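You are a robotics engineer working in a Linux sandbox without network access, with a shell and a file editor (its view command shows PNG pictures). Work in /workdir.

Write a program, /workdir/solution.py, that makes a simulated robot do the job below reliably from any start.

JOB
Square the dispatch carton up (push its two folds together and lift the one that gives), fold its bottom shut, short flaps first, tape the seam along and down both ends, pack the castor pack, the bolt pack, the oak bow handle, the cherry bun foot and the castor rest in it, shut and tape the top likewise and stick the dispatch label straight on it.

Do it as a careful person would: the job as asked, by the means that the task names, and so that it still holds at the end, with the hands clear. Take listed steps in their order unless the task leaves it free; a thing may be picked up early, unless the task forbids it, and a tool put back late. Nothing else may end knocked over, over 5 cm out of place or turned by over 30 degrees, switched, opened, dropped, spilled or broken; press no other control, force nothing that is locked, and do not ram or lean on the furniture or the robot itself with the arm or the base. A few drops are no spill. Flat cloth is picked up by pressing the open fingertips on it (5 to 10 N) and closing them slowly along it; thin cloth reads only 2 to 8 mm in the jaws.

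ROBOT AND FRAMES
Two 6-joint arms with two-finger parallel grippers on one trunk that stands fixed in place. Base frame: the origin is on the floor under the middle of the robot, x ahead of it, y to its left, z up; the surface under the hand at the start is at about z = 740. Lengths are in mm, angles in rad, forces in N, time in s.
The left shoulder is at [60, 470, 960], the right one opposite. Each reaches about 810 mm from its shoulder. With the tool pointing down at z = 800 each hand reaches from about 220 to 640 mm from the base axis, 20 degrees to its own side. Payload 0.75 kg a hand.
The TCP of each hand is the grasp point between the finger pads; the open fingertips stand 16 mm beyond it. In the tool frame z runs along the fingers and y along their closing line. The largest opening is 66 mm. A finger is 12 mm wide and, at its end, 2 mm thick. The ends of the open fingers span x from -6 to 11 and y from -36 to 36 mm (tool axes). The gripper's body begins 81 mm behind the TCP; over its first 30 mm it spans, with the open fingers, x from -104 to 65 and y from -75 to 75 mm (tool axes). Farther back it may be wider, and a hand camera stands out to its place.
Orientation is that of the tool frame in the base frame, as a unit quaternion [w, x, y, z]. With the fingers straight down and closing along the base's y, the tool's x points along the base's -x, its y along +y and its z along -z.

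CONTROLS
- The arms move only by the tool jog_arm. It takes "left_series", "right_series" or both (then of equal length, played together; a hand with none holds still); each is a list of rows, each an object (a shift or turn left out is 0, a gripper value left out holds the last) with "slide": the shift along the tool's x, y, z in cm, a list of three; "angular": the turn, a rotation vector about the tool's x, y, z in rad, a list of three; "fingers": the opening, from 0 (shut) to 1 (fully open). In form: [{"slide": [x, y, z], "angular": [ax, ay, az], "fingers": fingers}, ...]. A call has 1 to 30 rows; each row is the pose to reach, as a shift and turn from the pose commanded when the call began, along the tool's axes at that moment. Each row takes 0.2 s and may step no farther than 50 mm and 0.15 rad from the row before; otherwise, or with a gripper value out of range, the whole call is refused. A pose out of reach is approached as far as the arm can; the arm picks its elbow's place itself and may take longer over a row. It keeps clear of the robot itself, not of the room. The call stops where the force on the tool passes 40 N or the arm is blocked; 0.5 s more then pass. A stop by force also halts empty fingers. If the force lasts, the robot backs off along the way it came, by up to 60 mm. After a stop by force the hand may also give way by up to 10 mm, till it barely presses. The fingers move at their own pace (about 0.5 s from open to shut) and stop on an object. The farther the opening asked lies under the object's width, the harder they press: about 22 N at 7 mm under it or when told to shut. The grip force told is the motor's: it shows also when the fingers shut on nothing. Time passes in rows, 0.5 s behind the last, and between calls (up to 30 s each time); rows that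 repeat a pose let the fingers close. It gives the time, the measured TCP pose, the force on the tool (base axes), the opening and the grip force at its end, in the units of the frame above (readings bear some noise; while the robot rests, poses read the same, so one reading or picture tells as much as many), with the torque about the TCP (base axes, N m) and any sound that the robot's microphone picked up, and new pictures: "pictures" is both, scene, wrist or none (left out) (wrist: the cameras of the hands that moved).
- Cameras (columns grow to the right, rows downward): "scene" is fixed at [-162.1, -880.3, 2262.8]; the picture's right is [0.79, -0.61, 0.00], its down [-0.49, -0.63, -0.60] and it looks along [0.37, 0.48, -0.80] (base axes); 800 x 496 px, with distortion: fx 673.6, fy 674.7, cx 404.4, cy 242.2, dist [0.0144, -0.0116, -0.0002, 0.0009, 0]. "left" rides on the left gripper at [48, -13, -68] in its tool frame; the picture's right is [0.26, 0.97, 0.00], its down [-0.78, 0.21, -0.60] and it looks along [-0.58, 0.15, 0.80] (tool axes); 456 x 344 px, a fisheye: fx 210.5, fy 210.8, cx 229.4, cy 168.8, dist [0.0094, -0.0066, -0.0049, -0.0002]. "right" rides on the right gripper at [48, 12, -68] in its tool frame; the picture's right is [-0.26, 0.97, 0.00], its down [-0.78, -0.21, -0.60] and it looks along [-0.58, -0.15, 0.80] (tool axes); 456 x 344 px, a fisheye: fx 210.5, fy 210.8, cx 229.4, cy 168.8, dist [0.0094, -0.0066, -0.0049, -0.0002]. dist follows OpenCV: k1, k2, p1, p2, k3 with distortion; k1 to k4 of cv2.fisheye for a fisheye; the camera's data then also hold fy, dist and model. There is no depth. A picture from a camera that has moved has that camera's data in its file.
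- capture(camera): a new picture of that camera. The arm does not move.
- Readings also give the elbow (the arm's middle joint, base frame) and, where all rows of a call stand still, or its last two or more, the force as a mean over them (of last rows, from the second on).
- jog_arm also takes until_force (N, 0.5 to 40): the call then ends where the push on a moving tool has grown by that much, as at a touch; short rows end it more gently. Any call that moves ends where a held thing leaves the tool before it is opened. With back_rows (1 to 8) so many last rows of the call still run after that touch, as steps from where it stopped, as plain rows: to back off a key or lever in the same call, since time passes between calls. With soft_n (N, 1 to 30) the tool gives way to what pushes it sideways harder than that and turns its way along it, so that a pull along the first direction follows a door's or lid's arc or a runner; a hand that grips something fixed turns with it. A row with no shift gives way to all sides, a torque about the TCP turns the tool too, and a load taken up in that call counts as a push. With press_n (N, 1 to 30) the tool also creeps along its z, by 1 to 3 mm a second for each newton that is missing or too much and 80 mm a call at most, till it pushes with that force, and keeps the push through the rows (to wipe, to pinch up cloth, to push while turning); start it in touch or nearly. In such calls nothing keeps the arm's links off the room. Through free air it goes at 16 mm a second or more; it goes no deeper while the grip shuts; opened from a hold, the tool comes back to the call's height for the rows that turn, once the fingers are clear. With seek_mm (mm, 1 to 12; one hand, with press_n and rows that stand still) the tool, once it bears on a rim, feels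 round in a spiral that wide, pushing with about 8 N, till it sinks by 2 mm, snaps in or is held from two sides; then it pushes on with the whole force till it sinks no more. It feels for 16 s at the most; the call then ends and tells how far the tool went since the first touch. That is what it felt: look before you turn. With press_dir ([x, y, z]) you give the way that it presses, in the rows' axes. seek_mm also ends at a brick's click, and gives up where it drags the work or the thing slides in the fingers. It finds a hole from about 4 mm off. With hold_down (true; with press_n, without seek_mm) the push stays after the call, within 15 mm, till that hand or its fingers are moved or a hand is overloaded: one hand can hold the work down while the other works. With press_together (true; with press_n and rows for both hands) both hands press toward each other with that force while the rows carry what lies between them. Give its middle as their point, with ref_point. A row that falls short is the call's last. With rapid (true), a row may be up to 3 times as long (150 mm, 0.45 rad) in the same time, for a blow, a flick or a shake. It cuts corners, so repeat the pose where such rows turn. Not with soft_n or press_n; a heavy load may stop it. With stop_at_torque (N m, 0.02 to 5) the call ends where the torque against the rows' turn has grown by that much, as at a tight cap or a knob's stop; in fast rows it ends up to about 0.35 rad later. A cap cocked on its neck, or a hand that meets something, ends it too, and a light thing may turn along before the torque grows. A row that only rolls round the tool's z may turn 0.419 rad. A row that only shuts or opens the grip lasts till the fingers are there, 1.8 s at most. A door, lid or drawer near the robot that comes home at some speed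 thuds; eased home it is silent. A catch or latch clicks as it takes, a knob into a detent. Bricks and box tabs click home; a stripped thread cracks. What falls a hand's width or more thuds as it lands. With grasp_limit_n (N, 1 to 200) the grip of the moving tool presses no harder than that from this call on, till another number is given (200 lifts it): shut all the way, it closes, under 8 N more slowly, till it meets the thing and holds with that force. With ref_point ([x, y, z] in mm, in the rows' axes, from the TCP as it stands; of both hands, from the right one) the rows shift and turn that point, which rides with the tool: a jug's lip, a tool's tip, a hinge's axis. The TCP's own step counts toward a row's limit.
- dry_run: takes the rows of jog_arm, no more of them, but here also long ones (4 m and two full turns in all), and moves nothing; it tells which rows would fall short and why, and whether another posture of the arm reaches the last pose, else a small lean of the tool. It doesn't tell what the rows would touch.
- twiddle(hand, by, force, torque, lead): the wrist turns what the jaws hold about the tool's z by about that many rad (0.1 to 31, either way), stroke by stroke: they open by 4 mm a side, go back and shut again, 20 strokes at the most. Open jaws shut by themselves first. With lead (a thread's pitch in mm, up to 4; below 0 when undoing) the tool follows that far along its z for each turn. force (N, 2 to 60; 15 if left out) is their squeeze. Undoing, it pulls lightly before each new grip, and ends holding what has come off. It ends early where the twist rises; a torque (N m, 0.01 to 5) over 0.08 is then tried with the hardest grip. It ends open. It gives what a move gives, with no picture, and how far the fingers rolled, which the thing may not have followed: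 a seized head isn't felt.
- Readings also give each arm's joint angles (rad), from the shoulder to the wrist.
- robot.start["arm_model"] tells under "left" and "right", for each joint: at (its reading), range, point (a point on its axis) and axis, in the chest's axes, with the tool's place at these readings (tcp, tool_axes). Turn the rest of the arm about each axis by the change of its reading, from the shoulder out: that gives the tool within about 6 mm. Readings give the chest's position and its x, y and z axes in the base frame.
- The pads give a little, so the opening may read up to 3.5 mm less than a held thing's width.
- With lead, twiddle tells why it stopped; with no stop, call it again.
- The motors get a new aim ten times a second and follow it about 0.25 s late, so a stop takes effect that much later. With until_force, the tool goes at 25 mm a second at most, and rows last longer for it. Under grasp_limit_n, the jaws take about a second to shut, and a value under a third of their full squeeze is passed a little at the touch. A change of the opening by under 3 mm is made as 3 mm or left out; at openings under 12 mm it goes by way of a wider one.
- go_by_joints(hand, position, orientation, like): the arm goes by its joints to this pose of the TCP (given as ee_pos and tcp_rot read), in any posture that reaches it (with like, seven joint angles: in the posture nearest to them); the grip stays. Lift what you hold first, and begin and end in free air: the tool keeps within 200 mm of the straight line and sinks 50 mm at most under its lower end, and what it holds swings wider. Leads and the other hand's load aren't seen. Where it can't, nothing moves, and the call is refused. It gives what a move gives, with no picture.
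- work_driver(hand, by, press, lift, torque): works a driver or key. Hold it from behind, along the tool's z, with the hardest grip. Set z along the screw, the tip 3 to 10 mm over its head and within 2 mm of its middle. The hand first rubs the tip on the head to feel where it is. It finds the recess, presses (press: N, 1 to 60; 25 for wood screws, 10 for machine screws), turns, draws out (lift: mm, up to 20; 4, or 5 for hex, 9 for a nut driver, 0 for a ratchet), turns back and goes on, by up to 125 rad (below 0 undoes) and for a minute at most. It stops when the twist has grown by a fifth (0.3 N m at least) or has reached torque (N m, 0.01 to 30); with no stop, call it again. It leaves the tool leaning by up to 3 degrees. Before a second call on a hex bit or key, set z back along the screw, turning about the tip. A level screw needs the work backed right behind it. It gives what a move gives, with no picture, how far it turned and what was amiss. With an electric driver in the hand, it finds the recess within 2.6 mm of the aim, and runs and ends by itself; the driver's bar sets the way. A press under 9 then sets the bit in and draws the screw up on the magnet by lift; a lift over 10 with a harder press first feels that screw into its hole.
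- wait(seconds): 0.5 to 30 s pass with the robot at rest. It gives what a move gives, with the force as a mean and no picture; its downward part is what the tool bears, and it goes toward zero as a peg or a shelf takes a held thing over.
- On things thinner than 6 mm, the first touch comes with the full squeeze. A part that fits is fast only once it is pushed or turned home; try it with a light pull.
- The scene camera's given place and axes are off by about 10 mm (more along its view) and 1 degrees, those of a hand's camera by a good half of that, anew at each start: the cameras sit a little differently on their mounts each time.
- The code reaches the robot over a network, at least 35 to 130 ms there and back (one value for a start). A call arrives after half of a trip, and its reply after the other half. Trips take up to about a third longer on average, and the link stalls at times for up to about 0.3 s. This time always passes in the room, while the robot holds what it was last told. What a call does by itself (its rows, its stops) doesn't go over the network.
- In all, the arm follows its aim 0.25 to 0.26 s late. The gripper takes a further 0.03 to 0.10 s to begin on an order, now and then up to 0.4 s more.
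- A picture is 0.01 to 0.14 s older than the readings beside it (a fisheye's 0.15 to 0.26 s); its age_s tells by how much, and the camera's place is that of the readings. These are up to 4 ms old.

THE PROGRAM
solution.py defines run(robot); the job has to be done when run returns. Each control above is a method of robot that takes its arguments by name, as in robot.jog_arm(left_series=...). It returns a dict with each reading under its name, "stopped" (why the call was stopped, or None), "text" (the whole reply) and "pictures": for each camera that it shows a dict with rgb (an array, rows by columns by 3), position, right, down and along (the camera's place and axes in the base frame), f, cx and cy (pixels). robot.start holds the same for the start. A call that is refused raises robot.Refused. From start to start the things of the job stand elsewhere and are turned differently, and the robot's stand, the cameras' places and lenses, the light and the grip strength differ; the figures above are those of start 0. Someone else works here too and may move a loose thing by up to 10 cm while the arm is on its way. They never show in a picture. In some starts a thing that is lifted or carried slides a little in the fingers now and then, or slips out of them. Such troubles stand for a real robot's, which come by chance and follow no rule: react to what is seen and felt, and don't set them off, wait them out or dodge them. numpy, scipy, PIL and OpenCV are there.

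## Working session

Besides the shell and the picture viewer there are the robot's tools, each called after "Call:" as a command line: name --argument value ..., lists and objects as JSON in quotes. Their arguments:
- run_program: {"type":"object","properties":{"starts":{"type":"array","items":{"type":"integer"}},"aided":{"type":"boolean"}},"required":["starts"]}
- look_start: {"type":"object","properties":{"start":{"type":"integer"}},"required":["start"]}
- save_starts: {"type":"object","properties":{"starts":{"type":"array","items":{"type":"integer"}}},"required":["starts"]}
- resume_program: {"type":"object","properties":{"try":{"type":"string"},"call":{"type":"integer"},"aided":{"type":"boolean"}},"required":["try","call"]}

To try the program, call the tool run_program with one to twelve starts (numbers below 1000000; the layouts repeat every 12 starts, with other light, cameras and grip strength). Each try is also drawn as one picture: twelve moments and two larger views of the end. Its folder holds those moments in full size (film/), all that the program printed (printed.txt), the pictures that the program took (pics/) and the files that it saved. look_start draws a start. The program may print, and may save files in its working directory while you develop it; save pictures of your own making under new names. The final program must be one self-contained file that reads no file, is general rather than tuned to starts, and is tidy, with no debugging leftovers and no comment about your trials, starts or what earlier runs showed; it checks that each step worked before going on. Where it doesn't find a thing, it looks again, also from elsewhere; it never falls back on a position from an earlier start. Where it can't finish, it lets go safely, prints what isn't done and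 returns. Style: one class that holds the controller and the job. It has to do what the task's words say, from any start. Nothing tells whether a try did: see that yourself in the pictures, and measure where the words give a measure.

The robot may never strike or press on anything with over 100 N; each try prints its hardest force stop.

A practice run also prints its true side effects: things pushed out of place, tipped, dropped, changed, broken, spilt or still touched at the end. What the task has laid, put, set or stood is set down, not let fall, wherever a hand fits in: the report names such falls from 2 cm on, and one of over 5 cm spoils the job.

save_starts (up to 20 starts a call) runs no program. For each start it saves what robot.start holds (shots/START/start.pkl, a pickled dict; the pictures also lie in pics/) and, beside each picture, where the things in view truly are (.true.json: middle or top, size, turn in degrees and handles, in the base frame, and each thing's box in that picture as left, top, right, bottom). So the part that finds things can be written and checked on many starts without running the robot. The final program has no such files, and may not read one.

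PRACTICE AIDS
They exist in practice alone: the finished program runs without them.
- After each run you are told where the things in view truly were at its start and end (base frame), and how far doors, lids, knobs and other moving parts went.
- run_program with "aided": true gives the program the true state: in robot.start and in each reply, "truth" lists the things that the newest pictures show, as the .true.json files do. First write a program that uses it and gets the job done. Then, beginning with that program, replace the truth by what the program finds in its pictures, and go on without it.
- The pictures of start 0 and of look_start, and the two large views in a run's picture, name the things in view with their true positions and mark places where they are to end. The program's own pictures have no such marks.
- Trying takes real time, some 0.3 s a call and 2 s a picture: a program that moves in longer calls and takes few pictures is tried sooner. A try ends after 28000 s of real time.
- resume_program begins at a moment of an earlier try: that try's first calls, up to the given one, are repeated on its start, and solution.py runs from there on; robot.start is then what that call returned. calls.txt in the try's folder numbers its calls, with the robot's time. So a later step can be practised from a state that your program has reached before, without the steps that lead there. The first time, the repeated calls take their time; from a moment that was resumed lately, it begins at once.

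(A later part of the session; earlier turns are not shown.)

```bash
cd /workdir; sed -n 1,420p solution.py
```

```text
"""Square up, tape, pack, close and label a dispatch carton with two soft arms."""
from contextlib import suppress
from typing import NamedTuple

import cv2
import numpy as np
from scipy.ndimage import gaussian_filter, map_coordinates
from scipy.optimize import least_squares
from scipy.spatial.transform import Rotation


# ---------------------------------------------------------------- geometry (mm, degrees)

def vec(*a):
    return np.array(a, float)


def norm(v):
    return float(np.linalg.norm(v))


def unit(v):
    return np.asarray(v, float) / norm(v)


def sind(d):
    return np.sin(np.radians(d))


def cosd(d):
    return np.cos(np.radians(d))


def wrap(a, period=360.0):
    return (a + period / 2) % period - period / 2


def heading(v):
    return float(np.degrees(np.arctan2(v[1], v[0])))


def rot(v):
    """Rotation matrix of a rotation vector in radians."""
    return cv2.Rodrigues(np.asarray(v, float))[0]


def rotvec(R):
    return Rotation.from_matrix(R).as_rotvec()


def Rx(d):
    return rot([np.radians(d), 0, 0])


def Ry(d):
    return rot([0, np.radians(d), 0])


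def Rz(d):
    return rot([0, 0, np.radians(d)])


def axes(z, y):
    """Orientation with this z axis and its y axis as near to y as can be."""
    z = unit(z)
    y = unit(y - z * np.dot(y, z))
    return np.column_stack([np.cross(y, z), y, z])


X, Y, Z = np.eye(3)
DOWN = axes(-Z, Y)
TABLE = 740.0


def leaning(head, lean, roll=0):
    """Tool tipped from straight down toward a heading; at roll 0 its camera is underneath."""
    return Rz(head) @ Ry(-lean) @ DOWN @ Rz(roll)


# ---------------------------------------------------------------- the arms

HANDS = ("left", "right")
SIDE = {"left": 1, "right": -1}
UPPER_ARM, FOREARM, HAND, ELBOW_BEND, TIP = 305.9, 300.0, 200.0, 0.1965, 16.0
FULL_OPEN = 66.0
JOINT_LOW = vec(-3.054, -1.815, 0.3, -3.054, -1.833, -3.054)
JOINT_HIGH = vec(3.054, 1.222, 3.107, 3.054, 2.199, 3.054)
STIFFNESS = vec(72, 250, 227, 70, 160, 22)                  # N m / rad
FRICTION = np.radians([0.25, 0.6, 0.58, 0.25, 0.18, 0.4])   # lag behind the command
SAG = np.radians([0, 0.13, 0.15, 0.85, 0.5, 0])             # per N m of own weight
FLEX = np.radians([0, 0, 0, 1.1, 0.5, 0])                   # per N m, unseen by the motors
HAND_OUTLINE = np.array([(x, y * s, z) for s in (-1, 1) for x, y, z in (
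    (0, 36, 16), (0, 45, -35), (0, 75, -81), (0, 75, -115), (-104, 25, -81), (-104, 25, -125),
    (65, 25, -65), (65, 25, -110), (0, 35, -200))], float)


def shoulder(hand):
    return vec(60, 470 * SIDE[hand], 960)


def forward(hand, q):
    """TCP, tool axes, Jacobian (m, rad) and the joint torques of the arm's own weight."""
    s, base = -SIDE[hand], shoulder(hand)
    waist = rot([0, 0, s * q[0]])
    elbow = base + waist @ rot([0, q[1] + ELBOW_BEND, 0])[:, 2] * UPPER_ARM
    fore = waist @ rot([0, q[1] + q[2], 0])
    wrist = elbow + fore[:, 2] * FOREARM
    rolled = fore @ rot([0, 0, s * q[3]])
    bent = rolled @ rot([0, q[4], 0])
    R = bent @ rot([0, 0, s * q[5]])
    p = wrist + HAND * R[:, 2]
    axis = np.array([s * Z, waist[:, 1], waist[:, 1], s * fore[:, 2], rolled[:, 1], s * R[:, 2]])
    pivot = np.array([base, base, elbow, wrist, wrist, wrist])
    lever = np.cross(axis, p - pivot) / 1000
    weight = np.zeros(6)
    for newton, place, n in ((8, (base + elbow) / 2, 2), (9, (elbow + wrist) / 2, 3),
                             (9, wrist + 70 * R[:, 2], 6)):
        arm = (place - pivot[:n]) / 1000
        weight[:n] -= newton * (axis[:n, 0] * arm[:, 1] - axis[:n, 1] * arm[:, 0])
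    return p, R, np.hstack([lever, axis]).T, weight


def inverse(hand, p, R):
    """Joint angles of both wrist postures; none when the pose is out of reach."""
    s = -SIDE[hand]
    w = p - HAND * R[:, 2] - shoulder(hand)
    d = norm(w)
    if not 60 < d < UPPER_ARM + FOREARM - 0.5:
        return []
    yaw, pitch = np.arctan2(w[1], w[0]), np.arctan2(np.hypot(w[0], w[1]), w[2])
    a = pitch - np.arccos((UPPER_ARM ** 2 + d * d - FOREARM ** 2) / (2 * UPPER_ARM * d))
    b = pitch + np.arccos((FOREARM ** 2 + d * d - UPPER_ARM ** 2) / (2 * FOREARM * d))
    M = (rot([0, 0, yaw]) @ rot([0, b, 0])).T @ R
    bend = np.arccos(np.clip(M[2, 2], -1, 1))
    roll, spin = np.arctan2(M[1, 2], M[0, 2]), np.arctan2(M[2, 1], -M[2, 0])
    return [vec(s * yaw, a - ELBOW_BEND, b - a + ELBOW_BEND, s * wrap(roll + k, 2 * np.pi),
                sign * bend, s * wrap(spin + k, 2 * np.pi)) for sign, k in ((1, 0), (-1, np.pi))]


def joint_margin(q):
    return float(np.min(np.minimum(q - JOINT_LOW, JOINT_HIGH - q)))


def gap(points, place, bulk):
    """How far points stay from a block on the table: half length, half width and height."""
    return np.max(np.abs((points - vec(*place[:2], TABLE)) @ Rz(place[2])) - bulk, 1).min()


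def at_tip(p, R, *rest):
    """Waypoint that puts the fingertips, not the TCP, at p."""
    return (p - TIP * R[:, 2], R, *rest)


# ---------------------------------------------------------------- pictures

def project(cam, points):
    """Pixels of points in a fisheye picture; cam holds the lens, the place p and the axes R."""
    c = (np.asarray(points, float) - cam["p"]) @ cam["R"]
    r = np.hypot(c[..., 0], c[..., 1]) + 1e-9
    t = np.minimum(np.arctan2(r, c[..., 2]), 1.5)
    k, t2 = cam["dist"], t * t
    s = np.where(t < 1.3, t * (1 + t2 * (k[0] + t2 * (k[1] + t2 * (k[2] + t2 * k[3])))), 2 * t) / r
    return np.stack([cam["f"] * s * c[..., 0] + cam["cx"], cam["fy"] * s * c[..., 1] + cam["cy"]], -1)


def sample(image, uv, order=1):
    return map_coordinates(image, [uv[..., 1], uv[..., 0]], order=order, cval=0)


def edge_points(edges, spacing):
    """Points, directions and outward normals along edges (from, to, outward)."""
    rows = []
    for a, b, out in edges:
        n = max(2, round(norm(b - a) / spacing))
        rows += [(a + (b - a) * (k + 0.5) / n, unit(b - a), out) for k in range(n)]
    return tuple(np.array(rows).transpose(1, 0, 2))


def edge_normals(cam, P, T, N):
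    u = project(cam, P)
    t = project(cam, P + T) - u
    n = np.stack([-t[..., 1], t[..., 0]], -1) / (np.linalg.norm(t, axis=-1, keepdims=True) + 1e-9)
    return u, n * np.sign(((project(cam, P + N) - u) * n).sum(-1, keepdims=True))


def find_edges(cam, image, mask, P, T, N, reach, least=12):
    """Where the image falls off most steeply, within reach pixels across each edge point."""
    u, n = edge_normals(cam, P, T, N)
    s = np.arange(-reach - 1.5, reach + 1.6, 0.5)
    uv = u[:, None] + s[None, :, None] * n[:, None]
    v, m = sample(image, uv), sample(mask, uv, 0) > 0
    fall = (v[:, :-4] - v[:, 4:]) * (m[:, :-4] & m[:, 4:])
    s = s[2:-2]
    k = np.clip((fall * (1 - 0.3 * (s / reach) ** 2)).argmax(1), 1, len(s) - 2)
    a, b, c = (fall[np.arange(len(k)), k + d] for d in (-1, 0, 1))
    shift = s[k] + np.clip(0.25 * (a - c) / np.minimum(a - 2 * b + c, -1e-6), -0.5, 0.5)
    seen = m[:, m.shape[1] // 2]
    return u + shift[:, None] * n, n, seen & (b > least) & (a > 0) & (c > 0), seen


def fill(cam, solids, grow=0):
    """Mask of convex solids, each given by its corners."""
    mask = np.zeros(cam["rgb"].shape[:2], np.uint8)
    k = np.linspace(0, 1, 5)[:, None, None, None]
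    for corners in solids:
        corners = np.asarray(corners, float)
        uv = project(cam, corners[None, None] * k + corners[None, :, None] * (1 - k)).reshape(-1, 2)
        cv2.fillConvexPoly(mask, cv2.convexHull(np.round(uv * 8).astype(np.int32)), 1, shift=3)
    return cv2.dilate(mask, np.ones((2 * grow + 1,) * 2, np.uint8)) > 0


def lens_circle(cam):
    v, u = np.indices(cam["rgb"].shape[:2])
    return (np.hypot(u - cam["cx"], v - cam["cy"]) < 1.04 * cam["f"]).astype(float)


def nudged(cam, x):
    """The camera shifted by x[:3] mm and turned by x[3:] mrad."""
    return dict(cam, p=cam["p"] + x[:3], R=rot(x[3:] / 1000) @ cam["R"])


def grid(*ranges):
    return np.stack(np.meshgrid(*ranges, indexing="ij"), -1).reshape(-1, len(ranges))


def contrast(cam, image, mask, P, T, N, step):
    """Mean fall of the image across edge points; P may hold many guesses at once."""
    u, n = edge_normals(cam, P, T, N)
    a, b = u - step * n, u + step * n
    return ((sample(image, a) - sample(image, b)) * sample(mask, a, 0) * sample(mask, b, 0)).mean(-1)


def resect(cam, image, mask, model, reaches, spread):
    """Camera pose that lays a model's edges on the picture, its information matrix, and the
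    share of the edge points in view that agree."""
    P, T, N = model
    x = np.zeros(6)
    for reach in reaches:
        U, n, ok, seen = find_edges(nudged(cam, x), image, mask, P, T, N, reach)
        fit = least_squares(
            lambda x: np.r_[((project(nudged(cam, x), P[ok]) - U[ok]) * n[ok]).sum(1), x / spread * reach / 6],
            x, loss="cauchy", f_scale=reach / 5, max_nfev=15)
        x = fit.x
    J = fit.jac[:-6]
    return nudged(cam, x), J.T @ J, np.sum(np.abs(fit.fun[:-6]) < 1) / max(seen.sum(), 40)


def tinted(rgb, tint, blur=0.6):
    """A picture's channels mixed so that one colour stands out."""
    return gaussian_filter(rgb @ vec(*tint), blur)


def outline(cam, solids, spacing):
    """Points on the silhouette of convex solids: the weights that mix the solids' corners into
    them, their directions and their outward normals."""
    def seen(points):
        local = (points - cam["p"]) @ facing
        return local[:, :2] / np.maximum(local[:, 2:], 1)

    corners, first, hulls, rows = np.vstack(solids), 0, [], []
    facing = axes(corners.mean(0) - cam["p"], cam["R"][:, 1])
    for solid in solids:
        hull = first + cv2.convexHull(seen(solid).astype(np.float32), returnPoints=False)[:, 0]
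        first += len(solid)
        ring = seen(corners[hull])
        out = (np.roll(ring, -1, 0) - ring) @ [[0, -1], [1, 0]]
        out /= np.linalg.norm(out, axis=1, keepdims=True) + 1e-9
        hulls.append((out, (out * ring).sum(1)))
        ahead = spacing / 2
        for a, b, normal in zip(hull, np.roll(hull, -1), out):
            length = norm(corners[b] - corners[a])
            marks = np.arange(ahead, length, spacing)
            rows += [(a, b, mark / length, *normal) for mark in marks]
            ahead += len(marks) * spacing - length
    rows = np.array(rows)
    A, B = np.eye(first)[rows[:, :2].astype(int).T]
    W, N = A + rows[:, 2:3] * (B - A), rows[:, 3:] @ facing[:, :2].T
    free = np.all([(seen(W @ corners + N * step) @ out.T > limit).any(1)
                   for out, limit in hulls for step in (0.2, 5)], 0)
    T = (B - A) @ corners
    return W[free], (T / np.linalg.norm(T, axis=1, keepdims=True))[free], N[free]


def search(cams, model, x, tint, span, turns):
    """Shift and turn a model (x begins with x, y and turn) till its silhouette roughly fits."""
    shifts = grid(*[np.linspace(-span, span, 13)] * 2, [0])
    images = [tinted(cam["rgb"], tint, 1 + span / 40) for cam in cams]
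    best = []
    for turn in turns:
        solids, score = model(x + turn * np.eye(len(x))[2]), 0
        for cam, image in zip(cams, images):
            W, T, N = outline(cam, solids, 6 + span / 5)
            score += contrast(cam, np.minimum(image, 110), cam["mask"], W @ np.vstack(solids) + shifts[:, None],
                              T, N, 2 + span / 15)
        best.append((score.max(), *shifts[score.argmax(), :2], turn))
    return x + np.r_[max(best)[1:], np.zeros(len(x) - 3)]


def fit(cams, model, x, tint, spread, reaches=(8, 4, 3), spacing=7):
    """Parameters that lay a model's silhouette on the pictures, and the share that agrees."""
    images, start = [tinted(cam["rgb"], tint) for cam in cams], x
    for reach in reaches:
        solids, found, count = model(x), [], 0
        for cam, image in zip(cams, images):
            W, T, N = outline(cam, solids, spacing)
            U, n, ok, seen = find_edges(cam, image, cam["mask"], W @ np.vstack(solids), T, N, reach)
            found.append((cam, W[ok], U[ok], n[ok]))
            count += max(seen.sum(), len(W) / 3)

        def misses(x, found=found):
            corners = np.vstack(model(x))
            return np.concatenate([((project(cam, W @ corners) - U) * n).sum(1) for cam, W, U, n in found])

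        x = least_squares(lambda x: np.r_[misses(x), (x - start) / spread], x, loss="cauchy",
                          f_scale=reach / 3, max_nfev=10).x
    slack = [1.2 + 1.5 * cam["f"] / np.linalg.norm(W @ np.vstack(solids) - cam["p"], axis=1) for cam, W, _, _ in found]
    return x, np.sum(np.abs(misses(x)) < np.concatenate(slack)) / count


# ---------------------------------------------------------------- the things

LENGTH, WIDTH, HEIGHT, FLAP, BOARD = 240.0, 170.0, 101.0, 85.0, 3.5
REACH = 136.0                       # from the walls' middle to the edge of a straight flap
CENTRE_HEIGHT = {0: 53.0, 90: 88.5, 180: REACH, 270: 88.5}      # by the roll about the seam
TAN, RED = (1, 0, -1), (1, -1.5, 0)
VIEWS = ((320, 170, 1130, 0), (300, 170, 1010, -70), (340, 120, 1030, -50), (470, 260, 1020, 5),
         (430, 290, 960, 10), (460, 280, 1000, 85), (290, 240, 1150, 105))     # eye and heading
MIDDLE = vec(390, -10, 90)          # x, y and heading of the seam where the carton is turned over
BENCH = vec(420, -80, 136)          # where it is taped
DESK = vec(417, -69, 135)           # and where it is labelled


def block(a, b, c):
    return grid([-a / 2, a / 2], [-b / 2, b / 2], [0, c])


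def lathe(*rings):
    return np.array([(r * cosd(a), r * sind(a), z) for r, z in rings for a in range(0, 360, 15)])


def lying(shape, x, height=TABLE):
    return [solid @ Rz(x[2]).T + vec(x[0], x[1], height) for solid in shape]


class Item(NamedTuple):
    """A thing to pack: its solids, its colour, its width in the fingers, its place in the carton
    (along, across, up from the floor), the hand's lean that keeps it between the short flaps, and
    how far across it is then shoved to make room."""
    name: str
    shape: list
    tint: tuple
    grip: float
    place: tuple
    lean: float = 12
    shoved_to: float = 0

    @property
    def size(self):
        return np.ptp(np.vstack(self.shape), axis=0)

    @property
    def round(self):
        return self.size[0] < 1.2 * self.size[1]


# Tall things stay in the middle, since the short flaps dip into both ends when they are creased.
ITEMS = (Item("castor pack", [block(85, 45, 34)], (-0.7, 1.4, -0.7), 44, (-2, -60, 0)),
         Item("bolt pack", [block(75, 48, 30)], (-1, 0, 1), 47, (-4, 7, 0), 12, -16),
         Item("oak bow handle", [block(110, 14, 12) + 18 * Z, *(block(16, 16, 18) + s * X for s in (-40, 40))],
              TAN, 14, (-2, 62, 0), 18),
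         Item("cherry bun foot", [lathe((20, 0), (27, 10), (27, 20), (22, 38))], (1.3, -2, 0.7), 53, (-1, -12, 30)),
         Item("castor rest", [lathe((25, 0), (24, 19))], (0.25, 0.25, 0), 48, (68, 0, 0), -15))
FLOOR, GENTLE = 7.5, 8              # the carton's inner floor, and a grip that lets nothing shoot out

# The tape gun about the place where it is gripped: ahead, toward the roll's side, and across.
GUN = [lathe((53.8, -22), (53.8, 28.5)) + vec(75, 26, 0), block(127, 19, 34) + vec(-49.5, 0, -17)]
HUB, ROLLER, HANDLE = lathe((38, 20), (38, 21)) + vec(78, 28, 0), vec(180, -33, 0), 22.0
STOCK = np.vstack([grid([-60, 15 - a], [b - 10, 10 - b], [c - 17, 17 - c]) for a, b, c in 5 - 5 * np.eye(3)])
GUN_GRIP = vec(0, 6, 56, 0, 0)      # as gun_in_tool takes it
GUN_OUTLINE = np.array([(u, v, w) for u, v in ((191, -44), (75, 79), (130, 27), (20, 27), (-115, 0))
                        for w in (-29, 29)], float)
LABEL, LABEL_HEIGHT, WHITE = vec(114, 76), 815.0, (0, 0, 0.5)
PINCH, LABEL_ACROSS = 14.0, 43.0    # how far the fingers reach onto it, and its place beside the seam


def gun_solids(x):
    return lying(GUN, x, TABLE + 29)


def label_solids(x):
    return lying([block(*LABEL, 0.5)], x, LABEL_HEIGHT)


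def finger_edges():
    edges = []
    for s in (-1, 1):
        edges += [(vec(-1, 33 * s, 16), vec(7, 33 * s, 16), Z)] * 4
        edges += [(vec(-3, 33 * s, 16), vec(-12, 33 * s, -34), -X),
                  (vec(8, 35 * s, 16), vec(20, 46 * s, -34), vec(1, s, 0))]
    return edge_points(edges, 2.6)


def finger_solids(opening):
    rings = [(17, -4, 9, 3), (-40, -14, 24, 17), (-52, -16, 28, 40), (-85, -20, 28, 40)]
    return [[(x, s * (opening / 2 + y), z) for z, x0, x1, thick in pair for x in (x0, x1) for y in (0, thick)]
            for s in (-1, 1) for pair in zip(rings, rings[1:])]


def flat_edges():
    """Outline of the flat carton about the middle of the wall that it lies on."""
    edges = [(vec(-45, 120, 3.5), vec(45, 120, 3.5), Y), (vec(-45, -290, 12), vec(45, -290, 12), -Y)]
    for s in (-1, 1):
        edges += [(vec(136 * s, -285, 13.5), vec(136 * s, -55, 13.5), s * X),
                  (vec(136 * s, -42, 3.5), vec(136 * s, 115, 3.5), s * X),
                  (vec(55 * s, 118, 3.5), vec(131 * s, 118, 3.5), Y),
                  (vec(55 * s, -288, 13.5), vec(131 * s, -288, 13.5), -Y)]
    return edge_points(edges, 7)


def flat_solids(x):
```

```bash
cd /workdir; sed -n 420,900p solution.py
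```

```text
def flat_solids(x):
    """The carton on its front wall: x, y, turn and the angle to which its end walls have risen."""
    rise = vec(-WIDTH * cosd(x[3]), WIDTH * sind(x[3]))
    section = ((119, 0), (119, 7), (-119, 0), rise + (-119, 0), rise + (-119, 7), rise + (119, 7))
    return lying([np.array([(a, *point) for a in (-REACH, REACH) for point in section])], x)


def carton(x, roll, bends):
    """Solids of the opened carton. x holds x, y, the seam's heading and the angle by which it is
    racked; bends holds the angles of the short and long flaps, of the bottom and of the top."""
    solids = [block(LENGTH + 2 * BOARD, WIDTH + 2 * BOARD, HEIGHT) - HEIGHT / 2 * Z]
    for end, (short, long) in zip((-1, 1), bends):
        flaps = (block(BOARD, WIDTH - 4, FLAP) @ Ry(short) + vec((LENGTH + BOARD) / 2, 0, 47),
                 block(LENGTH - 4, BOARD, FLAP) @ Rx(-long) + vec(0, (WIDTH + BOARD) / 2, 51))
        solids += [flap * (side, side, end) for flap in flaps for side in (-1, 1)]
    shape = Rz(x[2]) @ Rx(roll) @ (np.eye(3) + sind(x[3]) * np.outer(X, Y))
    return [solid @ shape.T + vec(x[0], x[1], TABLE + CENTRE_HEIGHT[roll]) for solid in solids]


def placed(model, p, R):
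    P, T, N = model
    return P @ R.T + p, T @ R.T, N @ R.T


class Trouble(Exception):
    """A step could not be done."""


class CartonJob:
    """The controller of both arms and the job that they do."""

    def __init__(self, robot):
        self.robot = robot
        self.now = dict(robot.start)
        self.offset = {h: np.zeros(6) for h in HANDS}     # joint zeros, rad
        self.mount = {h: np.zeros(6) for h in HANDS}      # camera mount errors, mm and mrad
        self.lead = {h: np.zeros(6) for h in HANDS}       # friction that is being made up for
        self.trim = {h: np.zeros(6) for h in HANDS}
        self.load = {h: None for h in HANDS}              # weight in N and its place in the tool
        self.carried = {h: [] for h in HANDS}             # outline of the load, in the tool
        self.contact = {h: np.zeros(3) for h in HANDS}    # where in the tool a push acts
        self.box = vec(440, -40, 90)                      # x, y and heading of the carton's seam
        self.rack = 0.0                                   # by how much it is out of square
        self.roll = None                                  # about the seam; 0 is upright, None flat
        self.bends = np.zeros((2, 2))                     # bottom and top: short and long flaps
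        self.former = None                                # roll and bends before an unchecked step
        self.flat = None                                  # the carton's pose while it is flat
        self.gun = self.gun_grip = None                   # the gun's roller in the tool, and its seat
        self.gun_rest = self.gun_park = None              # poses: where it belongs, where it waits
        self.label_roll = 0                               # of the hand that holds the label
        self.label_laid = False
        self.spots = {}                                   # where the items were last seen
        self.packed = 0                                   # how many of them are in the carton
        self.heard = []                                   # the tape's sounds so far
        self.flaws = []                                   # what has not been done properly
        self.lens, self.sent, self.plan, self.goal = {}, {}, {}, {}
        for h in HANDS:
            (p, R), picture = self.read_pose(h), robot.start["pictures"][h]
            u, _, w = np.linalg.svd(R.T @ vec(picture["right"], picture["down"], picture["along"]).T)
            self.lens[h] = R.T @ (vec(*picture["position"]) - p), u @ w
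            self.take_as_is(h)

    # ------------------------------------------------------------ readings

    def read_pose(self, h):
        w, x, y, z = self.now[h + "_tcp_rot"]
        return vec(*self.now[h + "_ee_pos"]), Rotation.from_quat([x, y, z, w]).as_matrix()

    def read_joints(self, h):
        told = np.delete(vec(*self.now[h + "_joint angles"]), 2)
        return self.nearest(h, *self.read_pose(h), told, strict=False)

    def joints(self, h):
        q = self.read_joints(h)
        return q + self.offset[h] + FLEX * forward(h, q)[3]

    def pose(self, h):
        """Where the TCP truly is."""
        return forward(h, self.joints(h))[:2]

    def tip(self, h):
        p, R = self.pose(h)
        return p + TIP * R[:, 2]

    def width(self, h):
        return float(self.now[h + "_grip_width"])

    def force(self, h):
        return vec(*self.now[h + "_force"])

    def holds(self, h):
        return len(self.carried[h]) > 0

    def forget_load(self, h):
        self.load[h], self.carried[h], self.contact[h] = None, [], np.zeros(3)

    def on_box(self, point):
        """A point in the standing carton's frame: along the seam, across it and over the rim."""
        return Rz(-self.box[2]) @ (point - vec(*self.box[:2], TABLE + self.rim))

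    @property
    def rim(self):
        """Height of the standing carton's upper flaps when they are shut."""
        return CENTRE_HEIGHT[self.roll] + 51

    @property
    def upper(self):
        """Which end of the standing carton is up: 0 the bottom, 1 the top."""
        return int(self.roll == 0)

    @property
    def solids(self):
        return carton(np.r_[self.box, self.rack], self.roll, self.bends)

    @property
    def bulk(self):
        """Half length, half width and height of the room that the carton takes."""
        if self.roll is None:
            return np.zeros(3)
        return np.abs((np.vstack(self.solids) - vec(*self.box[:2], TABLE)) @ Rz(self.box[2])).max(0)

    # ------------------------------------------------------------ motion

    @staticmethod
    def nearest(h, p, R, q, strict=True):
        found = [q + wrap(k - q, 2 * np.pi) for k in inverse(h, p, R)]
        if found:
            return min(found, key=lambda k: np.abs(k - q).sum())
        if strict:
            raise Trouble(f"the {h} hand cannot reach {np.round(p)}")
        return q

    def take_as_is(self, h):
        """After a stop the robot holds the measured pose: plan on from there."""
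        q = self.read_joints(h)
        self.sent[h] = forward(h, q - SAG * forward(h, q)[3])[:2]
        self.plan[h] = self.joints(h)
        opening = self.goal[h][2] if h in self.goal else FULL_OPEN
        self.goal[h] = (*self.pose(h), opening, np.zeros(3))
        self.lead[h] = np.zeros(6)

    def command(self, h, q, push):
        """The pose to ask for so that the soft joints come to q and the tool pushes so."""
        _, R, J, weight = forward(h, q)
        self.lead[h] = np.clip(self.lead[h] + 3 * (q - self.plan[h]), -FRICTION, FRICTION)
        self.plan[h] = q
        wrench = np.r_[push, np.cross(R @ self.contact[h], push) / 1000]
        if self.load[h]:
            newton, place = self.load[h]
            wrench = wrench + newton * np.r_[Z, np.cross(R @ place, Z) / 1000]
        q = q - self.offset[h] - (FLEX + SAG) * weight + J.T @ wrench / STIFFNESS
        q = np.clip(q + self.lead[h] + self.trim[h], JOINT_LOW + 0.02, JOINT_HIGH - 0.02)
        return forward(h, q)[:2]

    def call(self, name, **args):
        try:
            reply = getattr(self.robot, name)(**args)
        except self.robot.Refused as refusal:
            raise Trouble(f"a move was refused: {refusal}") from refusal
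        self.now.update(reply)
        self.heard += [sound for sound in (reply.get("heard") or "").split(", ") if sound in ("rip", "snap")]
        return reply

    def play(self, paths, hold=0, **options):
        """Run rows (p, R, opening, push) of true poses."""
        count = max(len(path) for path in paths.values()) + hold
        solved = {}
        for h, path in paths.items():
            q, solved[h] = self.plan[h], []
            for way in path + path[-1:] * (count - len(path)):
                q = self.nearest(h, way[0], way[1], q)
                if joint_margin(q - self.offset[h]) < -0.03:
                    raise Trouble(f"the {h} arm cannot turn far enough at {np.round(way[0])}")
                solved[h].append((q, way))
        rows = {h: [] for h in paths}
        last = {h: self.sent[h] for h in paths}
        for k in range(count):
            spin = max(np.abs(solved[h][k][0] - self.plan[h]).max() for h in paths)
            poses = {h: self.command(h, solved[h][k][0], solved[h][k][1][3]) for h in paths}
            n = max(int(spin / 0.22) + 1, *(self.steps(last[h], poses[h], 49, 0.148) for h in paths))
            for h in paths:
                self.goal[h] = solved[h][k][1]
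                rows[h] += [(*self.between(last[h], poses[h], (i + 1) / n), self.goal[h][2])
                            for i in range(n)]
            last = poses
        for k in range(0, len(next(iter(rows.values()))), 30):
            series = {}
            for h in paths:
                p0, R0 = self.sent[h]
                series[h + "_series"] = [
                    {"slide": (R0.T @ (p - p0) / 10).tolist(), "angular": rotvec(R0.T @ R).tolist(),
                     "fingers": float(np.clip(g / FULL_OPEN, 0, 1))} for p, R, g in rows[h][k:k + 30]]
            reply = self.call("jog_arm", **series, **options)
            for h in paths:
                self.sent[h] = rows[h][k:k + 30][-1][:2]
            if reply["stopped"] or "out of reach" in reply["text"]:
                for h in paths:
                    self.take_as_is(h)
                    gripping = self.width(h) > 5 and self.now[h + "_finger_force"] > 3
                    if f"({h} hand): the held thing left" in reply["text"] and not gripping:
                        self.forget_load(h)
                raise Trouble(f"a move ended early: {reply['stopped'] or 'the arm fell short'}")
        for h in paths:
            self.plan[h] = self.nearest(h, *self.goal[h][:2], self.joints(h))

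    @staticmethod
    def steps(a, b, shift, turn):
        return max(1, int(np.ceil(max(norm(b[0] - a[0]) / shift, norm(rotvec(b[1] @ a[1].T)) / turn))))

    @staticmethod
    def between(a, b, k):
        return a[0] + k * (b[0] - a[0]), rot(k * rotvec(b[1] @ a[1].T)) @ a[1]

    def move(self, ways, step=36, **options):
        """Straight lines through waypoints (p, R, opening, push); the hands keep in step.
        An opening that is left out stays as it is, a push that is left out is none."""
        paths, last = {h: [] for h in ways}, {h: self.goal[h] for h in ways}
        for k in range(max(len(w) for w in ways.values())):
            ahead = {}
            for h, w in ways.items():
                p, R, g, push = (*w[min(k, len(w) - 1)], None, None)[:4]
                ahead[h] = (vec(*p), R, last[h][2] if g is None else g,
                            np.zeros(3) if push is None else vec(*push))
            n = max(max(self.steps(last[h], ahead[h], step, min(0.12, step / 150)),
                        int(norm(ahead[h][3] - last[h][3]) * 2 / step)) for h in ways)
            for h, (_, _, g, push) in ahead.items():
                paths[h] += [(*self.between(last[h], ahead[h], i / n), g,
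                              last[h][3] + (push - last[h][3]) * i / n) for i in range(1, n + 1)]
            last = ahead
        return self.play(paths, **options)

    def give(self, h, way, direction):
        """By how many mm a newton along a direction pushes the hand from a pose."""
        J = forward(h, self.nearest(h, *way[:2], self.plan[h], strict=False))[2][:3]
        return 1000 * norm(J / STIFFNESS @ J.T @ direction)

    def make_up(self, h, along=(1, 1, 0)):
        """Add what the hand has fallen short of its goal to all further commands."""
        miss = (self.goal[h][0] - self.pose(h)[0]) * along / 1000
        self.trim[h] += np.linalg.lstsq(forward(h, self.plan[h])[2], np.r_[miss, 0, 0, 0], rcond=0.02)[0]

    def posture(self, h, ways):
        """How well the arm can run through poses, the joint angles to begin with, and how far
        the joints then stay from their limits."""
        best, route = (-10.0, None, -9.0), ways[:1]
        for a, b in zip(ways, ways[1:]):
            n = self.steps(a, b, 60, 0.2)
            route += [self.between(a, b, k / n) for k in range(1, n + 1)]
        for first in inverse(h, *ways[0][:2]):
            q, margin = first, 0.25
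            for way in route:
                reached = self.nearest(h, way[0], way[1], q, strict=False)
                margin, q = min(margin, joint_margin(reached - self.offset[h]) - 9 * (reached is q)), reached
            merit = margin - 0.3 * (margin < 0) - 0.03 * np.abs(first - self.plan[h]).max() - 0.02 * abs(first[3])
            best = max(best, (merit, first, margin), key=lambda b: b[0])
        return best

    def clearance(self, h, postures):
        """How far a hand and what it carries stay from the carton and the things on the table."""
        shape = np.vstack([HAND_OUTLINE, *self.carried[h]])
        points = np.vstack([p + shape @ R.T for p, R, _, _ in (forward(h, q) for q in postures)])
        return min(gap(points, self.box, self.bulk), points[:, 2].min() - TABLE - 65)

    def swing(self, ways, hold=0, tries=3):
        """Go through free air, along lines of the joints that arch over what is in the way,
        to each hand's first waypoint, in the posture that suits the further ones."""
        arcs, n = {}, 1
        for h, way in ways.items():
            start, end = self.plan[h], self.posture(h, way)[1]
            if end is None or joint_margin(end - self.offset[h]) < -0.03:
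                raise Trouble(f"the {h} hand cannot reach {np.round(way[0][0])}")
            wanted = min(25, self.clearance(h, (start, end)) - 3)
            for arch in np.arange(0, 0.61, 0.1):
                def arc(k, start=start, end=end, arch=arch):
                    return start + (end - start) * k - vec(0, arch, 0, 0, 0, 0) * np.sin(np.pi * k)
                if self.clearance(h, map(arc, np.linspace(0, 1, 16))) > wanted:
                    break
            probe = [forward(h, arc(k / 8)) for k in range(9)]
            n = max(n, int(np.abs(end - start).max() / 0.2) + 1,
                    *(-(-self.steps(a, b, 44 / 20, 0.135 / 20) * 8 // 20) for a, b in zip(probe, probe[1:])))
            arcs[h] = arc, (*way[0], self.goal[h][2])[2]
        try:
            self.play({h: [(*forward(h, arc(k / n))[:2], opening, np.zeros(3)) for k in range(1, n + 1)]
                       for h, (arc, opening) in arcs.items()}, hold)
        except Trouble:
            # Rows can stall where a wrist is straight; a joint move gets through there.
            if not tries or self.now["stopped"] or min(abs(self.plan[h][4]) for h in ways) > 0.25:
                raise
            for h, (arc, _) in arcs.items():
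                self.jump(h, self.plan[h], arc(1)[4])
            self.swing(ways, hold, tries - 1)

    def jump(self, h, q, side=0):
        """The robot's own joint move, which also makes the commanded pose known. A wrist that is
        nearly straight is bent, to the given side."""
        if abs(q[4]) < 0.25:
            q = np.r_[q[:4], np.copysign(0.3, side or q[4]), q[5]]
        p, R = self.command(h, q, np.zeros(3))
        x, y, z, w = Rotation.from_matrix(R).as_quat().tolist()
        reply = self.call("go_by_joints", hand=h, position=p.tolist(), orientation=[w, x, y, z],
                          like=np.insert(q, 2, 0).tolist())
        self.sent[h], self.goal[h] = (p, R), (*forward(h, q)[:2], self.goal[h][2], np.zeros(3))
        if reply["stopped"]:
            self.take_as_is(h)

    def draw_back(self):
        """Raise both hands out of whatever they are at."""
        for _ in range(3):
            paths = {}
            for h in HANDS:
                self.trim[h] = np.zeros(6)
                self.plan[h] = q = self.joints(h)
                paths[h] = [(*forward(h, q)[:2], self.goal[h][2], np.zeros(3))] * 2
                while paths[h][-1][0][2] < 1090 and len(paths[h]) < 30:
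                    p, R, *rest = paths[h][-1]
                    up = self.nearest(h, p + 20 * Z, R, q, strict=False)
                    straight = joint_margin(up) > 0.05 and 0 < np.abs(up - q).max() < 0.2
                    q = up if straight else q - vec(0, 0.05, 0, 0, 0, 0)
                    paths[h].append((*forward(h, q)[:2], *rest))
            with suppress(Trouble):
                self.play(paths)
                break
        for h in HANDS:
            with suppress(Trouble):
                self.jump(h, self.joints(h))

    def stand_aside(self, h):
        """Turn a raised arm outward, out of the other's way."""
        p, R = self.goal[h][:2]
        turn = Rz(SIDE[h] * max(0, -20 - SIDE[h] * heading(p - shoulder(h))))
        self.swing({h: [(shoulder(h) + turn @ (p - shoulder(h)), turn @ R)]})

    def attempt(self, step, *args):
        """Do a step; where it goes wrong, draw back and look at the carton."""
        try:
            step(*args)
        except Trouble:
            self.draw_back()
            self.find_box()

    def insist(self, step, *args, tries=3):
        """Do a step; where it goes wrong, draw back and begin it anew."""
        for left in reversed(range(tries)):
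            try:
                return step(*args)
            except Trouble:
                self.draw_back()
                if not left:
                    raise
                self.find_box()

    def grip(self, openings, rows=3, **options):
        return self.play({h: [(*self.goal[h][:2], g, self.goal[h][3])] * rows
                          for h, g in openings.items()}, **options)

    # ------------------------------------------------------------ cameras

    def as_view(self, h, picture):
        q = self.read_joints(h)
        return dict({k: picture[k] for k in ("rgb", "f", "fy", "cx", "cy", "dist")},
                    hand=h, q=q + FLEX * forward(h, q)[3], opening=self.width(h), seat=self.lens[h])

    def look(self, h):
        return self.as_view(h, self.call("capture", camera=h)["pictures"][h])

    def view_pose(self, h, target, eye, head, up=10):
        """Tool pose that has the camera at eye, with target a little over the picture's middle
        and the picture's lower edge toward the heading."""
        place, looks = self.lens[h]
        R = axes(target - eye, Rz(head) @ X) @ Rx(-up) @ looks.T
        return eye - R @ place, R

    def seat(self, view, mount=None):
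        """The camera in its tool's frame."""
        cam = dict(view, p=view["seat"][0], R=view["seat"][1])
        return nudged(cam, self.mount[view["hand"]] if mount is None else mount)

    def camera(self, view, offset=None, mount=None):
        """The camera in the base frame."""
        h = view["hand"]
        p, R = forward(h, view["q"] + (self.offset[h] if offset is None else offset))[:2]
        cam = self.seat(view, mount)
        return dict(cam, p=p + R @ cam["p"], R=R @ cam["R"])

    def clear_part(self, view):
        """The part of a picture that is inside the lens circle and not behind the fingers."""
        return lens_circle(view) * ~fill(self.seat(view), finger_solids(view["opening"]), 3)

    # ------------------------------------------------------------ calibration

    def find_fingers(self, views):
        """Camera place in the tool, from the open fingers, which stay dark in all pictures."""
        image = -gaussian_filter(np.max([v["rgb"][..., 0] for v in views], 0).astype(float), 0.6)
        cam, (P, T, N), mask = self.seat(views[0], np.zeros(6)), finger_edges(), np.ones_like(image)
        shifts = grid(*[np.arange(-16, 16.1, 2)] * 3)
        best = shifts[contrast(cam, image, mask, P[::3] - shifts[:, None], T[::3], N[::3], 3).argmax()]
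        return resect(nudged(cam, np.r_[best, 0, 0, 0]), image, mask, (P, T, N), (6, 4, 2),
                      vec(5, 5, 5, 10, 10, 10))

    def find_flat(self, view):
        """Rough x, y and turn of the flat carton anywhere on the table."""
        cam, image, mask = self.camera(view), tinted(view["rgb"], TAN), self.clear_part(view)
        image = gaussian_filter(np.clip(image, 0, 110), 3)
        spots = grid(np.arange(250, 650, 12), np.arange(-200, 280, 12), [TABLE])
        best = []
        for turn in range(-48, 49, 6):
            P, T, N = placed([a[::3] for a in flat_edges()], 0, Rz(turn))
            score = contrast(cam, image, mask, P + spots[:, None], T, N, 6)
            best.append((score.max(), *spots[score.argmax()][:2], turn))
        return vec(*max(best)[1:])

    def sight_flat(self, view, flat):
        """The camera's pose as the flat carton shows it, in the carton's frame."""
        cam, image, mask = self.camera(view), tinted(view["rgb"], TAN), self.clear_part(view)
        C = Rz(flat[2])
        cam.update(p=C.T @ (cam["p"] - vec(*flat[:2], TABLE)), R=C.T @ cam["R"])
        P, T, N = (a[::2] for a in flat_edges())
        turns = grid(*[np.arange(-175, 176, 35)] * 3)
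        turned = np.einsum("kji,nj->kni", Rotation.from_rotvec(turns / 1000).as_matrix(), P - cam["p"])
        score = contrast(cam, gaussian_filter(np.clip(image, 0, 110), 2), mask, turned + cam["p"], T, N, 5)
        return max((resect(nudged(cam, np.r_[0, 0, 0, turns[k]]), image, mask, flat_edges(),
                           (12, 8, 4, 3), vec(15, 15, 15, 50, 50, 50)) for k in np.argsort(-score)[:3]),
                   key=lambda sight: sight[2])

    def adjust(self, fingers, sights, flat):
        """Joint zeros, camera mounts and the carton's place that suit all sightings best."""
        def whiten(information, spread):
            covariance = np.linalg.inv(information + 1e-6 * np.eye(6)) + np.diag(spread ** 2)
            return np.linalg.inv(np.linalg.cholesky(covariance))

        def miss(cam, seen, p=0, C=np.eye(3)):
            return np.r_[C.T @ (cam["p"] - p) - seen["p"], rotvec(C.T @ cam["R"] @ seen["R"].T) * 1000]

        tips = {h: whiten(fingers[h][1], vec(0.7, 0.7, 0.7, 4, 4, 4)) for h in HANDS}
        weights = [whiten(sight[1], vec(2, 2, 2, 5, 5, 5)) for sight in sights]
        spread = np.tile(np.r_[np.radians([1.5, 1.2, 1.2, 3, 3, 3]) * 1000, 5, 5, 5, 10, 10, 10], 2)

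        def errors(x):
            own = dict(zip(HANDS, x[:24].reshape(2, 2, 6)))
            out = [x[:24] / spread, (x[24:] - flat) / 500]
            out += [tips[h] @ miss(self.seat(fingers[h][0], own[h][1]), fingers[h][0]) for h in HANDS]
            for (seen, _, _), weight in zip(sights, weights):
                zeros, mount = own[seen["hand"]]
                out.append(weight @ miss(self.camera(seen, zeros / 1000, mount), seen,
                                        vec(*x[24:26], TABLE), Rz(x[26])))
            return np.concatenate(out)

        start = np.concatenate([np.r_[self.offset[h] * 1000, self.mount[h]] for h in HANDS] + [flat])
        fit = least_squares(errors, start, loss="soft_l1", f_scale=2, max_nfev=8, diff_step=None)
        for h, (zeros, mount) in zip(HANDS, fit.x[:24].reshape(2, 2, 6)):
            self.offset[h], self.mount[h] = zeros / 1000, mount
        return fit.x[24:], np.abs(fit.fun[39:]).reshape(-1, 6).max(1)

    def calibrate_from(self, views):
        fingers = {h: self.find_fingers([v for v in views if v["hand"] == h]) for h in HANDS}
        flat, _ = self.adjust(fingers, [], np.zeros(3))
        flat, sights, misfit = self.find_flat(views[0]), [], [np.inf]
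        for view in views:
            sight = self.sight_flat(view, flat)
            if sight[2] > 0.6:
                sights.append(sight)
                flat, misfit = self.adjust(fingers, sights, flat)
        if any(sum(s[0]["hand"] == h for s in sights) < 3 for h in HANDS) or np.median(misfit) > 3:
            return None
        return flat

    def calibrate(self):
        """Look at the flat carton from several sides: that gives its place and the arms' errors."""
        for h in HANDS:
            with suppress(Trouble):
                self.jump(h, self.posture(h, [(self.pose(h)[0] + 30 * Z, DOWN)])[1])
        target = vec(440, -40, TABLE)
        for higher in (0, 25, -20):
            views = []
            for pair in zip(VIEWS, VIEWS[::-1]):
                self.swing({h: [self.view_pose(h, target, vec(x, y * SIDE[h], z + higher), head * SIDE[h])]
                            for h, (x, y, z, head) in zip(HANDS, pair)}, hold=1)
                views += [self.look(h) for h in HANDS]
                if len(views) == 2:
                    flat = self.find_flat(views[0])
                    target[:2] = np.clip(flat[:2] - 85 * Rz(flat[2])[:2, 1], (360, -100), (520, 10))
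```

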